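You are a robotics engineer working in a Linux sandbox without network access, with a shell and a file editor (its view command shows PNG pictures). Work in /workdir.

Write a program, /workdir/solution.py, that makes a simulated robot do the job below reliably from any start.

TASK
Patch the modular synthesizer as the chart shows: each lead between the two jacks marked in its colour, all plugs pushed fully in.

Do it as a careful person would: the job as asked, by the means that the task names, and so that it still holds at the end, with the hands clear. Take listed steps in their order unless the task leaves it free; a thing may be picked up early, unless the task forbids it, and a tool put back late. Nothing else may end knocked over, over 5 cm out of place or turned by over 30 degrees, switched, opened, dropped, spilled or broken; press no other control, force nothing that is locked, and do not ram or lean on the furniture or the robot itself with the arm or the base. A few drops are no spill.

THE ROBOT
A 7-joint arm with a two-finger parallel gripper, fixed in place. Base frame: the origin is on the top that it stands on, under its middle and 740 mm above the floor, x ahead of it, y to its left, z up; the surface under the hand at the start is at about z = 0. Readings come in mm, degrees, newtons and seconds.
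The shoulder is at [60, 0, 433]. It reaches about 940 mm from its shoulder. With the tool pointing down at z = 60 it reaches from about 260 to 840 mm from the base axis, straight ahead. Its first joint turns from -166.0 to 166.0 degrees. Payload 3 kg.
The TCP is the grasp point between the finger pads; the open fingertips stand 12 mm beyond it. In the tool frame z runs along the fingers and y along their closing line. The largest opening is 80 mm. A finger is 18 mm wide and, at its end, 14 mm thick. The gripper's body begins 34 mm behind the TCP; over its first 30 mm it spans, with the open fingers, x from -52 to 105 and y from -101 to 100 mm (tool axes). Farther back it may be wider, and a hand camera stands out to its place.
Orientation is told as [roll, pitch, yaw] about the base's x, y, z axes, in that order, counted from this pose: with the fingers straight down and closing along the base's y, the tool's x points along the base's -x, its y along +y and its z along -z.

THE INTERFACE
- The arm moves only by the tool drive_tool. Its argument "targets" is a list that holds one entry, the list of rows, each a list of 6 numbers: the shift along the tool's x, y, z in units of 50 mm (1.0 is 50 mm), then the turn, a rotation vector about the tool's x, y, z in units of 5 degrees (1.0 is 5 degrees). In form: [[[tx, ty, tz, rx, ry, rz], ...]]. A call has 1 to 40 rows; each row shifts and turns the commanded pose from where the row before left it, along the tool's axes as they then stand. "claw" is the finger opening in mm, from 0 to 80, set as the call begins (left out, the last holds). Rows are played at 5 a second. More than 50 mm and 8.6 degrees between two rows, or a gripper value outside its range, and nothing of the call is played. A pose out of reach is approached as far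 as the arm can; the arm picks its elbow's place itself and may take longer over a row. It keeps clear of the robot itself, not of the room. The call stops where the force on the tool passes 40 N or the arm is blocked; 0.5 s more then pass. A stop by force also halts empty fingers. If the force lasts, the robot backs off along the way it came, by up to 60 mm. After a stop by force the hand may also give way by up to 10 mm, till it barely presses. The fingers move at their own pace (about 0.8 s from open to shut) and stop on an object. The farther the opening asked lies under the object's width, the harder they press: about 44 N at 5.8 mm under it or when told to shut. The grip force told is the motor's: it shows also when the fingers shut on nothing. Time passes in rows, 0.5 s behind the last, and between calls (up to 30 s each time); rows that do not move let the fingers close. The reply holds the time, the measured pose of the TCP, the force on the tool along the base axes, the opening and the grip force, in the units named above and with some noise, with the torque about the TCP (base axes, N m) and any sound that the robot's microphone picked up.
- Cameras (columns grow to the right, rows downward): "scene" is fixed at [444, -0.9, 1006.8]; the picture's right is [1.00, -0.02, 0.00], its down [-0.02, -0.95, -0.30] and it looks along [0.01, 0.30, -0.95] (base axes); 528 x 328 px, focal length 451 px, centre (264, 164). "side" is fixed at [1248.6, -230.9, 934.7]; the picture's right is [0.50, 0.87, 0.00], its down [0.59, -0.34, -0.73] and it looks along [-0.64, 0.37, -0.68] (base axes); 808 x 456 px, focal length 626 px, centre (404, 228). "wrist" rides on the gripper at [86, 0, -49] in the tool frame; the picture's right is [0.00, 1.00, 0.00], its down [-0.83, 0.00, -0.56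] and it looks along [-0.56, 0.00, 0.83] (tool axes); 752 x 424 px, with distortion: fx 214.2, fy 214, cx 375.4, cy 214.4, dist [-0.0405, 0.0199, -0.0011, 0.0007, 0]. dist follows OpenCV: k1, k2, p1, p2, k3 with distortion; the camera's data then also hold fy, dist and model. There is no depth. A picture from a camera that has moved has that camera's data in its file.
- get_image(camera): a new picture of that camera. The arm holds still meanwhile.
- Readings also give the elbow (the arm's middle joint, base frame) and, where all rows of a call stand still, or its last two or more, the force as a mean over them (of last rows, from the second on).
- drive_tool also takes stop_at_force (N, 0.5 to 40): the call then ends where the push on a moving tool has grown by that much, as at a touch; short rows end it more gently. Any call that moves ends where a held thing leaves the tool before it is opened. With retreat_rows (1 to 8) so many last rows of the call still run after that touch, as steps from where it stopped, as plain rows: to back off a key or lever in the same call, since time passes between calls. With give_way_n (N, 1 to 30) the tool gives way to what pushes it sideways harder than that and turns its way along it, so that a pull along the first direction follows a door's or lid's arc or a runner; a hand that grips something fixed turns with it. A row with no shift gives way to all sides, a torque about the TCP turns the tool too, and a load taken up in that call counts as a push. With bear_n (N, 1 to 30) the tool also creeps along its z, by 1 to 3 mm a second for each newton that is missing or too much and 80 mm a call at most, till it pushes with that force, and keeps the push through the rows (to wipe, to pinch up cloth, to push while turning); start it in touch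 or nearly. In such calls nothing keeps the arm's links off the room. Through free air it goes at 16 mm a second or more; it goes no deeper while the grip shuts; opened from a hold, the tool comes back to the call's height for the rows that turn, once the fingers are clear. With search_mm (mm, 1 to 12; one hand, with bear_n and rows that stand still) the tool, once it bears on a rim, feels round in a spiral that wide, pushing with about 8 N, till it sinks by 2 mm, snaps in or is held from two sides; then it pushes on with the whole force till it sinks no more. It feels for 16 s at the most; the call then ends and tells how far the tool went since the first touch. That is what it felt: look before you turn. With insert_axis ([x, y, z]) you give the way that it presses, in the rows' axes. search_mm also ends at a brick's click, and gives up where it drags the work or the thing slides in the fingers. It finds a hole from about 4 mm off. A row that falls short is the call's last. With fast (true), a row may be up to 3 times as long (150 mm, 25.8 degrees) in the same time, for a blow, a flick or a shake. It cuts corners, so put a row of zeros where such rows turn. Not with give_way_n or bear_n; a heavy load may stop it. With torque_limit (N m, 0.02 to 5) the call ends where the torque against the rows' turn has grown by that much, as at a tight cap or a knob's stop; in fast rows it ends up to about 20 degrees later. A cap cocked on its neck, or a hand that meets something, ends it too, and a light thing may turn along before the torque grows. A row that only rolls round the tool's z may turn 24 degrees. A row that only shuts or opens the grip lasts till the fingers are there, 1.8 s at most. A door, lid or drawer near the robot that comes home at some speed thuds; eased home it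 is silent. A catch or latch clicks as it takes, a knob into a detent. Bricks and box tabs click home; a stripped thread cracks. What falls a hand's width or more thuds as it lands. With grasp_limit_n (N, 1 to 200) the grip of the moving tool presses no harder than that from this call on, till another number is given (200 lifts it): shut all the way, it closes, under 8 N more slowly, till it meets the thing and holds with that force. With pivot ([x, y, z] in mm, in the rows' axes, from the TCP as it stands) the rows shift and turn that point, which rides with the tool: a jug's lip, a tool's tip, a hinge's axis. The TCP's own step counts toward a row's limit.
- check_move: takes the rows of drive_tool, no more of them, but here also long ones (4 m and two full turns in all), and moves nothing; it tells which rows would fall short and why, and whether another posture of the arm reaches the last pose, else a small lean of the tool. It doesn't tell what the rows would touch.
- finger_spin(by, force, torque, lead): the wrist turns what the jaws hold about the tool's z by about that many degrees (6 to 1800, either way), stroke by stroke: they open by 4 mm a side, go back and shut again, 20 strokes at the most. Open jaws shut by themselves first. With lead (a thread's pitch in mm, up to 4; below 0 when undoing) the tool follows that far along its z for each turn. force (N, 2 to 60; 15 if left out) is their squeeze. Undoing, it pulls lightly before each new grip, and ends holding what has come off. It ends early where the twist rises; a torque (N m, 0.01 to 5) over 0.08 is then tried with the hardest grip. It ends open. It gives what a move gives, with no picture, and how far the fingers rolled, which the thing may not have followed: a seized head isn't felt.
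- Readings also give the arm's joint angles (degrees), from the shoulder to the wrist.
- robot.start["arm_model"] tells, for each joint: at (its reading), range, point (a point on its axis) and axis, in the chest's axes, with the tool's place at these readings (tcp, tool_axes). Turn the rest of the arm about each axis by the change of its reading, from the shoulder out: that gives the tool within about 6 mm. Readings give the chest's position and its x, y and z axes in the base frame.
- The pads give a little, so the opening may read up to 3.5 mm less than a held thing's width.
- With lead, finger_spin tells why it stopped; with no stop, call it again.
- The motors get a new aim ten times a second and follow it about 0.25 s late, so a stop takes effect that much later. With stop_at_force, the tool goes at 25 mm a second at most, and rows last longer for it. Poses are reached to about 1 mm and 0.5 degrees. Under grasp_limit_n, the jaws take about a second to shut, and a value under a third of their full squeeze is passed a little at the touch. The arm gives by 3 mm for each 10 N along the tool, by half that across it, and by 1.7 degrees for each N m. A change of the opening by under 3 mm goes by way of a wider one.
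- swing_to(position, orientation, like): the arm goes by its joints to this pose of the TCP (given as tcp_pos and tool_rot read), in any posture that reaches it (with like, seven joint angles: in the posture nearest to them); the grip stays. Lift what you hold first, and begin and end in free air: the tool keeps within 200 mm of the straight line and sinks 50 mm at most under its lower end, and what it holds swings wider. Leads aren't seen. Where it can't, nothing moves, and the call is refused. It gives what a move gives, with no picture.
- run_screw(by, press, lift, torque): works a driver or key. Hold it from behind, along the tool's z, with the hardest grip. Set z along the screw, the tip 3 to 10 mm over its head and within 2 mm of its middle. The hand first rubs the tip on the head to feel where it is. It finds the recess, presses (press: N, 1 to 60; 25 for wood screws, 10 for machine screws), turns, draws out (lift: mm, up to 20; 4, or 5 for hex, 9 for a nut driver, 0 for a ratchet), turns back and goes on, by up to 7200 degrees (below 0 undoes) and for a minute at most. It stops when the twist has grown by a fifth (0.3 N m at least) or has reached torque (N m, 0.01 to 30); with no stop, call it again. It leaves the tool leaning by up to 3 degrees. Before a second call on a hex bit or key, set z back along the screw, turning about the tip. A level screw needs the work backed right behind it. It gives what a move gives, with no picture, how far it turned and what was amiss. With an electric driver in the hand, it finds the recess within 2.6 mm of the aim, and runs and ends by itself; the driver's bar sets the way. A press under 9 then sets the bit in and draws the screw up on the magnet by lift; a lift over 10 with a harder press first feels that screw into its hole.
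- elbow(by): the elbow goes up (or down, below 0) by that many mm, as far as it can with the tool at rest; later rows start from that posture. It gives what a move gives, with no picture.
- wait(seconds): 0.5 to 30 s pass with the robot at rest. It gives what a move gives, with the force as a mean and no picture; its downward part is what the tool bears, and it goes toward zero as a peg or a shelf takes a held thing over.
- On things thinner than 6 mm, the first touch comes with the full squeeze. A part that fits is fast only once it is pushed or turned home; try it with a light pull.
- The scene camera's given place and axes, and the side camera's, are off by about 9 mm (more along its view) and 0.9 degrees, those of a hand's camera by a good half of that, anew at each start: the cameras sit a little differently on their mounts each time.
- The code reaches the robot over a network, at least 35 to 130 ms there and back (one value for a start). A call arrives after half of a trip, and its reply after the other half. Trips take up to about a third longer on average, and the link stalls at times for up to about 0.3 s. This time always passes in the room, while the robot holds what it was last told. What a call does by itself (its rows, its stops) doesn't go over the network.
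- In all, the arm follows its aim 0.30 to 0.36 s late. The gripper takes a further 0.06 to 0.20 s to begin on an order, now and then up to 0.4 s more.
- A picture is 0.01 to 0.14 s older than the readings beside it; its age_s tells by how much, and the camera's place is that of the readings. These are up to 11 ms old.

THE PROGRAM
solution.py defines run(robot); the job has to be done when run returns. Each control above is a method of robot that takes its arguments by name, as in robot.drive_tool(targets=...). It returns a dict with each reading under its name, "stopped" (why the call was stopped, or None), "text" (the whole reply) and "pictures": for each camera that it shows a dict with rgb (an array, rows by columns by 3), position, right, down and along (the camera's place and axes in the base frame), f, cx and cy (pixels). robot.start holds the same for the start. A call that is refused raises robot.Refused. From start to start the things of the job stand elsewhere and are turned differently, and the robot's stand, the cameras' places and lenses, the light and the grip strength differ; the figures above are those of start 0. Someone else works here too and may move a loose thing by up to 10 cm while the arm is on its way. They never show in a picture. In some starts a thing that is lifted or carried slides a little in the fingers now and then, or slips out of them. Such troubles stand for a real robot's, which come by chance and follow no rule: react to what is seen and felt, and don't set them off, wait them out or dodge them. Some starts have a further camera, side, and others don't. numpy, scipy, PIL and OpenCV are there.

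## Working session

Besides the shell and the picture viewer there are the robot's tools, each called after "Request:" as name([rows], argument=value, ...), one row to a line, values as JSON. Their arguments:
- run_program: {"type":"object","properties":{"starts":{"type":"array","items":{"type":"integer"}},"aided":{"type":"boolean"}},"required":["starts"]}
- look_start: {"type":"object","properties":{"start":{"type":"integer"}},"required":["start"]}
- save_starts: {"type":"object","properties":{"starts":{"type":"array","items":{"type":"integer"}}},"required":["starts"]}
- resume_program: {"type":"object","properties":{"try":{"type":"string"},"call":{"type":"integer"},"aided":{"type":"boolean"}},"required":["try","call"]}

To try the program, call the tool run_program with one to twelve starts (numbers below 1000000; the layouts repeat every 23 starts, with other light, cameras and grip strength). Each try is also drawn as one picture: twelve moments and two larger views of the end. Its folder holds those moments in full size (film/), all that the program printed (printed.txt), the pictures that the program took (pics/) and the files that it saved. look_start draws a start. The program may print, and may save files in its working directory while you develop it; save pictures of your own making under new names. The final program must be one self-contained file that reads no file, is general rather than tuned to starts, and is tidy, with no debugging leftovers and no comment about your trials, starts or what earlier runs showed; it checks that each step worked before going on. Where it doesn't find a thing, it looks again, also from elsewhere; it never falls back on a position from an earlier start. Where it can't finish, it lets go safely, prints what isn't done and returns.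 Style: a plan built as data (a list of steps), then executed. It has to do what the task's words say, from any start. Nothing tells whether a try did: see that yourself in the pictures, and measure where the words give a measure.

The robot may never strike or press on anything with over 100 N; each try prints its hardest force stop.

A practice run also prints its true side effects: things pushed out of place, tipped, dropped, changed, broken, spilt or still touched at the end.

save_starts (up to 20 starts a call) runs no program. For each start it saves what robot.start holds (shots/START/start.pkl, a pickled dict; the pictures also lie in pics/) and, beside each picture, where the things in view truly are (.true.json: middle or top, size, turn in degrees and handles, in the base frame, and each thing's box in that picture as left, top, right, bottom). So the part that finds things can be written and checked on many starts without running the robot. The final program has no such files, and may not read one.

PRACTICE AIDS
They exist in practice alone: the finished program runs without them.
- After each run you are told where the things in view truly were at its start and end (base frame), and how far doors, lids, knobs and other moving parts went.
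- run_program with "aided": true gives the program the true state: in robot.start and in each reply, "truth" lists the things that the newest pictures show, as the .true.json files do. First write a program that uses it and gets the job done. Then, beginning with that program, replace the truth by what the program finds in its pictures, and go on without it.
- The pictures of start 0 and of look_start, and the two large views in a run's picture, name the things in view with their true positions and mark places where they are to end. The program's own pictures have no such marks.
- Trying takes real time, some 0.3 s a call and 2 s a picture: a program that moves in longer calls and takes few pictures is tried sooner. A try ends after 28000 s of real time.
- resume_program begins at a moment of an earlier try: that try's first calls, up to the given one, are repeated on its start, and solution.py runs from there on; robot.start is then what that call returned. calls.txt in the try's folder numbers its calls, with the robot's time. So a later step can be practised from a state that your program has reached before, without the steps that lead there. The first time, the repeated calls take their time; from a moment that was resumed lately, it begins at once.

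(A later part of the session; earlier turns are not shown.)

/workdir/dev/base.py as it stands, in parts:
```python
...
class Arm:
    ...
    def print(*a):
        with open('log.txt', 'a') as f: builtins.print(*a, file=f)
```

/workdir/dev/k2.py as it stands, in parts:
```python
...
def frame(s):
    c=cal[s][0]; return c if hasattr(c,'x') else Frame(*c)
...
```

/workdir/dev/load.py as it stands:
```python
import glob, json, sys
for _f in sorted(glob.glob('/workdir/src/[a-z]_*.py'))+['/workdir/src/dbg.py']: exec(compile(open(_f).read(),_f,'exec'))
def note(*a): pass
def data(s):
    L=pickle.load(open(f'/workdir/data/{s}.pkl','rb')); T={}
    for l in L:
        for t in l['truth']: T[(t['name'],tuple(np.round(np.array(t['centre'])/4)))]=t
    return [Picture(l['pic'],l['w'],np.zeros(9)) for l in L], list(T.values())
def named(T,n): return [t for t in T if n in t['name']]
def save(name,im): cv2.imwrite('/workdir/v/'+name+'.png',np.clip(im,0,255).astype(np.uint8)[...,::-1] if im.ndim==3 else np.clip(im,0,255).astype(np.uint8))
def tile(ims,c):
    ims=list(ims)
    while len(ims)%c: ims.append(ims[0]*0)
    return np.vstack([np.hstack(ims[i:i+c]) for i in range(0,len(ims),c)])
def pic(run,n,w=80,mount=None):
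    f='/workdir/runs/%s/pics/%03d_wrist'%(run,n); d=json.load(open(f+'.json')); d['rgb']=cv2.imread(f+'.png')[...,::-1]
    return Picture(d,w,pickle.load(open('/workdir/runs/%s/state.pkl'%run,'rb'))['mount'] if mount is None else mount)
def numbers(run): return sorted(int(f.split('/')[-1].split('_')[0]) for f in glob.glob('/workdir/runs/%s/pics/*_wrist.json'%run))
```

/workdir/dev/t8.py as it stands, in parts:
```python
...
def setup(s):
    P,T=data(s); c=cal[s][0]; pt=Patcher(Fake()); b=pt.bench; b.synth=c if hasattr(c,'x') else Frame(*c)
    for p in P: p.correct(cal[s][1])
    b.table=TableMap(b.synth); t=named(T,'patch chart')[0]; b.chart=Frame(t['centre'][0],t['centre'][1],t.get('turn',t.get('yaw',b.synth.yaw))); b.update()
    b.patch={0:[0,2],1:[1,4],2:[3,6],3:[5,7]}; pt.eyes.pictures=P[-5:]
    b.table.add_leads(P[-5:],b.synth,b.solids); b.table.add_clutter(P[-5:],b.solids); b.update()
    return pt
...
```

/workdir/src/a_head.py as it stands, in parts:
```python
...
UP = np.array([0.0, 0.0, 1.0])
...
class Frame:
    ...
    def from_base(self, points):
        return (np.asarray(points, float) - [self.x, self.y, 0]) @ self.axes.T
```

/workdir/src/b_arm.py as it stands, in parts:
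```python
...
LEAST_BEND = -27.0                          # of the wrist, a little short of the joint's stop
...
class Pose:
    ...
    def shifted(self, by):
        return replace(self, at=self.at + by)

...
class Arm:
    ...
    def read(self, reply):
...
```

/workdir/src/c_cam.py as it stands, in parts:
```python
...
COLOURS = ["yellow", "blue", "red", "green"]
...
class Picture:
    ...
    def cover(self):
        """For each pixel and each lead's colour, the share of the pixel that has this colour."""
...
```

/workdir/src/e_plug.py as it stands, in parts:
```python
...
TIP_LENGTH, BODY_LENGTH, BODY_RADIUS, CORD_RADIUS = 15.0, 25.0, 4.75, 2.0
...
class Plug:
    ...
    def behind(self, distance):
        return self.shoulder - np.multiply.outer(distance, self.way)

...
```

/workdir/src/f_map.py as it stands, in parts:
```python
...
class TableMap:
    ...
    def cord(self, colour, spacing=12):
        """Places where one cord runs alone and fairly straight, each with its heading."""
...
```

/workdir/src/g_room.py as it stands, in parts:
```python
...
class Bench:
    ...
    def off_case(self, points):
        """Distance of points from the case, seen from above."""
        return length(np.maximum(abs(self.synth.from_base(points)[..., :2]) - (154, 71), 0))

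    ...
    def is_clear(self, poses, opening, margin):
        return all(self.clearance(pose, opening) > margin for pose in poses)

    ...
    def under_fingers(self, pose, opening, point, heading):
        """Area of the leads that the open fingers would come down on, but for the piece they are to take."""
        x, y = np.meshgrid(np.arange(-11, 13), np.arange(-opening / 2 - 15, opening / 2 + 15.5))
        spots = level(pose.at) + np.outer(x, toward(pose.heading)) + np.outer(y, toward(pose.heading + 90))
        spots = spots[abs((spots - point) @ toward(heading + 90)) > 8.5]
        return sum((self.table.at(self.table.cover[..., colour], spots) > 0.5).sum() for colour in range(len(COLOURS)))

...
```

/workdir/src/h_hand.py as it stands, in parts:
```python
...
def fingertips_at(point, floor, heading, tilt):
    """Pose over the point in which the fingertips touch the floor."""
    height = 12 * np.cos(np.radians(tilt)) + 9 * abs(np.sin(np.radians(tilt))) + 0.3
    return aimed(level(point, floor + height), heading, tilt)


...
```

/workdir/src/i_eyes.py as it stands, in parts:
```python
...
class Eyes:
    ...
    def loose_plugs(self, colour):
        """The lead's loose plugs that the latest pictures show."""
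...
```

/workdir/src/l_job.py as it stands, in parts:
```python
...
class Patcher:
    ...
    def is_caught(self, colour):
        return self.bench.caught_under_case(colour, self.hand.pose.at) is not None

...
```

View /workdir/v/a.png

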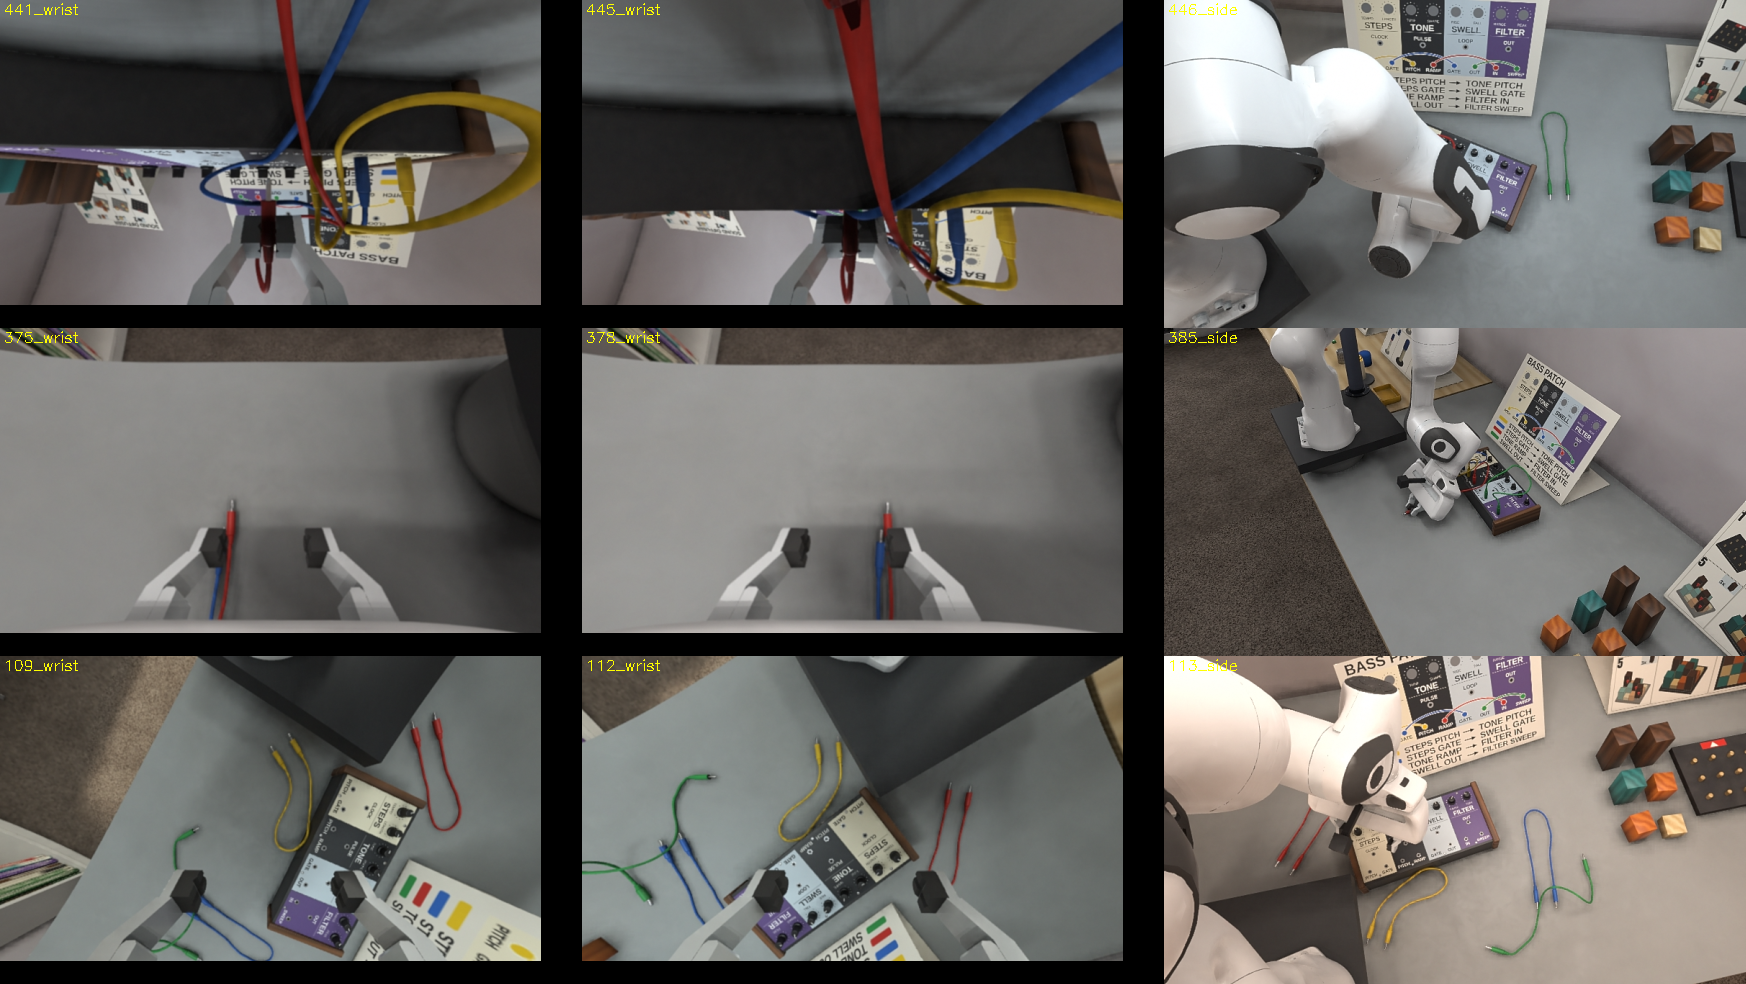

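```bash
cd /workdir; sed -i 's/P\[-5:\]/P[-9:]/g' dev/t8.py; cat > dev/t9.py <<'E'
__name__='x'
exec(open('/workdir/dev/t8.py').read())
def note(*a): pass
def search(h,places,skews,tilts):
    b=h.bench
    for skew in skews:
        cos, sin = np.cos(np.radians(skew)), abs(np.sin(np.radians(skew)))
        for (point, heading, plug), tilt, flip in product(places, tilts, (0, 180)):
            opening = (2 * (BODY_RADIUS if plug else CORD_RADIUS) + 19 * sin+4) / cos + 5
            if opening>80: continue
            p=fingertips_at(point, 0, heading + skew + flip, tilt)
            if p.bend>LEAST_BEND and 225<p.stretch<705 and b.is_clear([p.shifted(r*UP) for r in (0,25,50,80)],opening,4) and b.under_fingers(p,opening,point,heading)<=6:
                return (skew,tilt,flip)
ims=[]
for s in range(23):
    pt=setup(s); b=pt.bench; out=[]
    for c in range(4):
        pl=pt.eyes.loose_plugs(c); SK=(0,20,-20,35,-35,48,-48,58,-58,66,-66); TI=(0,18,35,-12,-24,48)
        g=search(pt.hand,[(p.behind(k),p.heading,p) for k in (15,7,22) for p in pl],SK,TI)
        if not g or g[0]:
            out.append((COLOURS[c],len(pl),'caught' if pt.is_caught(c) else '',g,search(pt.hand,[(p,h,None) for p,h in b.table.cord(c) if b.off_case(p)>0],SK,TI)))
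    if out: print(s,out)
E
time python3 dev/t9.py
```

```text
1 [('yellow', 2, '', (20, 35, 0), None)]
3 [('yellow', 2, '', (20, 48, 0), (0, 0, 0)), ('green', 2, 'caught', None, None)]
4 [('yellow', 2, 'caught', (20, 48, 180), None)]
5 [('red', 2, '', (-20, 48, 0), (0, 0, 0))]
7 [('yellow', 2, '', (-20, -12, 180), None)]
9 [('yellow', 2, '', (-35, 0, 0), None)]
10 [('yellow', 2, '', None, None), ('red', 2, 'caught', (-20, 35, 0), (20, 48, 0))]
11 [('red', 2, '', (35, 35, 180), (0, 48, 180))]
12 [('red', 2, '', (35, 35, 180), (-20, 48, 180))]
13 [('green', 2, 'caught', (48, 35, 180), (0, 35, 180))]
14 [('yellow', 2, '', (20, 35, 180), (35, 48, 0))]
15 [('red', 2, '', (35, 48, 180), (0, 35, 180)), ('green', 2, '', (48, 35, 180), (0, -24, 180))]
17 [('yellow', 2, 'caught', (-58, 48, 0), (48, 48, 180))]
18 [('yellow', 2, 'caught', None, None)]
19 [('red', 2, 'caught', (-35, 48, 0), (-35, 35, 180))]
20 [('yellow', 2, 'caught', (-58, -24, 180), None)]
22 [('yellow', 2, 'caught', None, (0, 35, 0))]
real	1m33.819s
user	1m43.545s
sys	0m3.315s
```

```bash
cd /workdir; cat > dev/t10.py <<'E'
__name__='x'
exec(open('/workdir/dev/t8.py').read())
ims=[]
for s in (3,10,18,20,22,17):
    pt=setup(s); b=pt.bench; M=b.table; RGB=np.array([[0,220,255],[255,90,40],[30,30,255],[60,200,0]])[:,::-1]
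    im=np.ascontiguousarray(np.where(M.inland[...,None]>0,140,80)*(1-M.cover.sum(2,keepdims=True).clip(0,1))+M.cover@RGB)
    px=lambda p: tuple(((M.frame.from_base(p)[:2]-M.LOW)).astype(int))
    for p in b.cloud: cv2.circle(im,px(p),0,(0,0,0),-1)
    for c in range(4):
        for p,h in M.cord(c): cv2.circle(im,px(p),2,(255,255,255),-1)
    ims.append(cv2.resize(im[90:620,130:950][::-1],None,fx=0.66,fy=0.66,interpolation=cv2.INTER_AREA))
save('a',tile(ims,3))
E
python3 dev/t10.py
```

```text
(no output)
```

View /workdir/v/a.png

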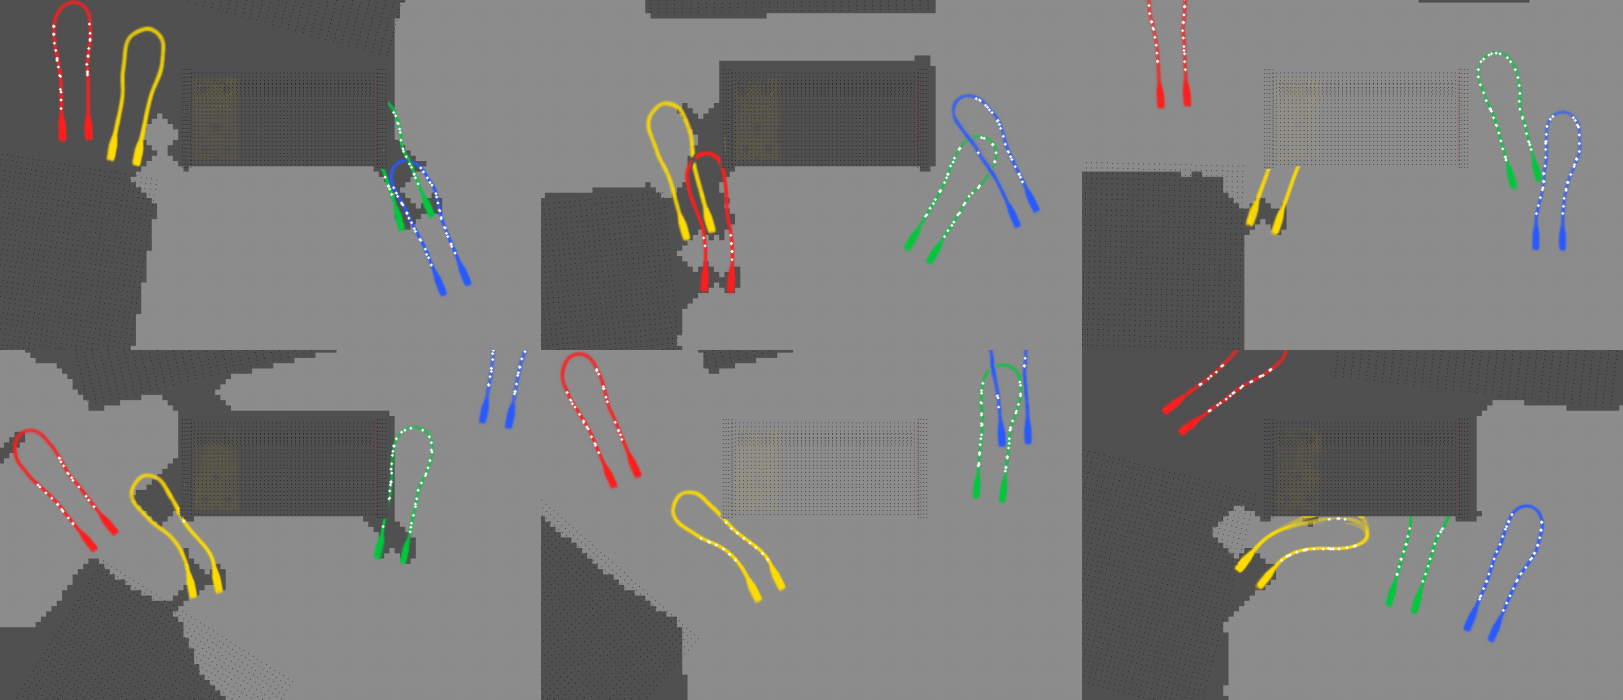

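```bash
cd /workdir; grep -A16 'UNPLUG' runs/017_start13/log.txt | tail -7 | cut -c1-140; grep -h 'push rock' runs/017_start{0,5,13}/log.txt | cut -c14-120; grep -h '\[in\]' runs/017_start{0,5,13}/log.txt | cut -c18-60 | sed 's/tilt est 0.0//' | paste - - -; python3 - <<'E'
import json,glob
f=glob.glob('/workdir/shots/0/pics/*scene*.true.json')[0]
d=json.load(open(f)); print([t for t in (d if isinstance(d,list) else d['things']) if 'plug' in t['name']][0])
E
```

```text
  peck 0.0 0.0 [-0.5  0.2  0.2] depth 8.2 [2.3 0.5 3. ]
  push rock 0 depth 17.6 snap [-2.7 -1.2 18.3] [-28.8, 32.0, 11.3, 148.0, 120.7, 40.8, -183.4]
  jack 0 gap/match ['0.8/0.76']
    [in] est-true [-0.6 -0.3  0. ] tilt est 0.0 true 0
yellow open [2] [([-15, -268, 5], 34, -1)] t=494 call=320 map07
    [close] est-true [0.2 0.1 0.2] tilt est 94.9 true 96
  taken at [-0.4 -0.1 -0.5] z 15.2 width 8.2
 depth 14.9 snap [0.2 1.1 1.3] [-20.3, 63.8, 29.3, 149.8, -49.5, -28.2, -57.9]
 depth 15.1 snap [0.6 0.7 1. ] [-25.5, 67.0, 33.3, 149.3, -41.3, -30.3, -62.7]
 depth 15.1 snap [0.5 1.3 1.4] [-23.6, 64.8, 33.3, 146.3, -39.2, -30.1, -58.6]
 depth 14.9 snap [0.5 1.8 1.6] [-34.7, 69.7, 44.2, 134.2, -30.9, -9.9, -68.2]
 depth 15.1 snap [1.9 2.2 0.1] [-37.2, 74.3, 49.8, 123.9, -19.7, 1.2, -80.6]
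 depth 14.5 snap [-1.3  0.7  1.2] [11.9, 37.5, 17.3, 134.6, 115.4, 34.5, -175.3]
 depth 15.3 snap [0.4 1.5 1.4] [-46.7, 85.4, 50.7, 121.5, -78.4, 9.2, -34.5]
 depth 15.4 snap [-0.1  1.4  2. ] [-34.8, 69.9, 43.9, 139.7, -26.1, -15.4, -74.3]
 depth 15.6  [-1.6 -1.5 16.3] [-36.5, 73.7, 48.4, 123.3, -28.0, 1.1, -72.6]
 depth 14.8 snap [2.7 3.9 1.1] [-22.7, 63.3, 30.7, 139.5, -52.9, -26.2, -43.4]
 depth 15.3 snap [ 0.4  0.7 -0.1] [-42.0, 58.6, 52.5, 148.8, 55.0, 8.4, -161.8]
 depth 15.8 snap [-1.1  1.8  0.5] [-50.9, 73.0, 47.3, 140.7, -42.1, 10.5, -81.3]
 depth 15.7 snap [-0.2  1.1  1.8] [-42.7, 75.5, 52.3, 124.0, -30.3, 19.6, -85.9]
 depth 15.4 snap [-2.8  1.3 16.7] [-34.8, 76.9, 53.0, 110.0, -18.7, 26.6, -93.3]
 depth 15.5 snap [ 0.1 -0.1  0.7] [-49.1, 67.2, 47.7, 148.7, -11.4, 3.8, -107.6]
 depth 15.3 snap [-0.9  1.8  1.6] [-45.9, 74.9, 51.2, 130.0, -34.0, 16.7, -84.3]
 depth 15.8 snap [0.7 1.3 1.1] [-44.8, 69.7, 48.5, 136.9, -27.8, 10.2, -88.7]
 depth 15.7 snap [-0.2  1.5  2. ] [-36.3, 72.5, 51.6, 117.9, -21.2, 22.0, -90.2]
 depth 17.0 snap [ 0.6  1.5 17.8] [14.7, 35.0, -26.4, 151.0, 125.3, 61.8, -172.0]
 depth 17.0 snap [0.6 1.2 1.5] [1.5, 33.3, -17.7, 147.2, 122.4, 53.3, -171.7]
 depth 17.6 snap [-2.7 -1.2 18.3] [-28.8, 32.0, 11.3, 148.0, 120.7, 40.8, -183.4]
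 depth 16.2 snap [0.7 0.5 2.7] [-92.1, 71.9, 38.5, 150.4, -33.1, -23.2, -77.9]
 depth 17.0  [-0.5  4.  17.9] [-29.8, 34.0, 4.4, 140.0, 119.5, 41.2, -174.5]
 depth 17.8 snap [ 2.3 -0.3 -1.4] [-60.0, 40.0, 30.8, 138.2, 117.0, 28.4, -184.8]
 depth 16.7 snap [ 2.5  2.6 18.3] [-98.4, 74.8, 43.9, 131.5, -49.7, -5.4, -57.7]
 depth 16.3 snap [ 0.8  1.3 21.2] [-88.2, 69.1, 32.4, 137.7, -61.8, -23.7, -44.0]
 depth 18.5 snap [-2.2  3.6 18.3] [-93.0, 68.3, 42.1, 139.3, -32.6, -13.2, -69.1]
 depth 16.0 snap [ 2.   1.1 18.4] [-97.6, 73.9, 47.3, 129.2, -32.7, -2.3, -71.4]
 [-1.6 -0.9  0. ]  true 1	 [-1.5 -1.1  0. ]  true 0	 [-1.1 -0.3  0. ]  true 1
 [ 0.1 -0.1  0. ]  true 1	 [-0.3 -0.9  0. ]  true 1	 [-0.9 -0.7  0. ]  true 1
 [-0.3 -0.7  0. ]  true 1	 [-0.9 -1.2  0. ]  true 0	 [-0.1 -0.9  0. ]  true 0
 [-0.8 -0.9  0. ]  true 1	 [ 1.1 -0.6  0. ]  true 0	 [0.7 0.3 0. ]  true 1
 [-0.1 -0.8  0. ]  true 1	 [ 1.2 -1.4  0. ]  true 1	 [ 0.8 -0.4  0. ]  true 0
 [ 0.4 -0.8  0. ]  true 1	 [ 0.4 -1.   0. ]  true 1	 [ 0.2 -1.   0. ]  true 1
 [-0.8 -0.3  0. ]  true 1	 [-1.  -0.7  0. ]  true 1	 [-0.6 -0.3  0. ]  true 0
 [-0.9 -1.   0. ]  true 0	 [-1.4 -0.7  0. ]  true 0	 [-0.6 -0.8  0. ]  true 1
 [-0.4 -0.4  0. ]  true 1	 [-0.3 -1.2  0. ]  true 0	 [-0.3 -0.7  0. ]  true 1
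{'name': 'yellow plug', 'centre': [298.0, 80.0, 5.0], 'size': [10.0, 10.0, 50.0], 'yaw': 176.0, 'tilt': 90, 'foot_top_z': [0.0, 10.0], 'box': [189, 258, 194, 282]}
```

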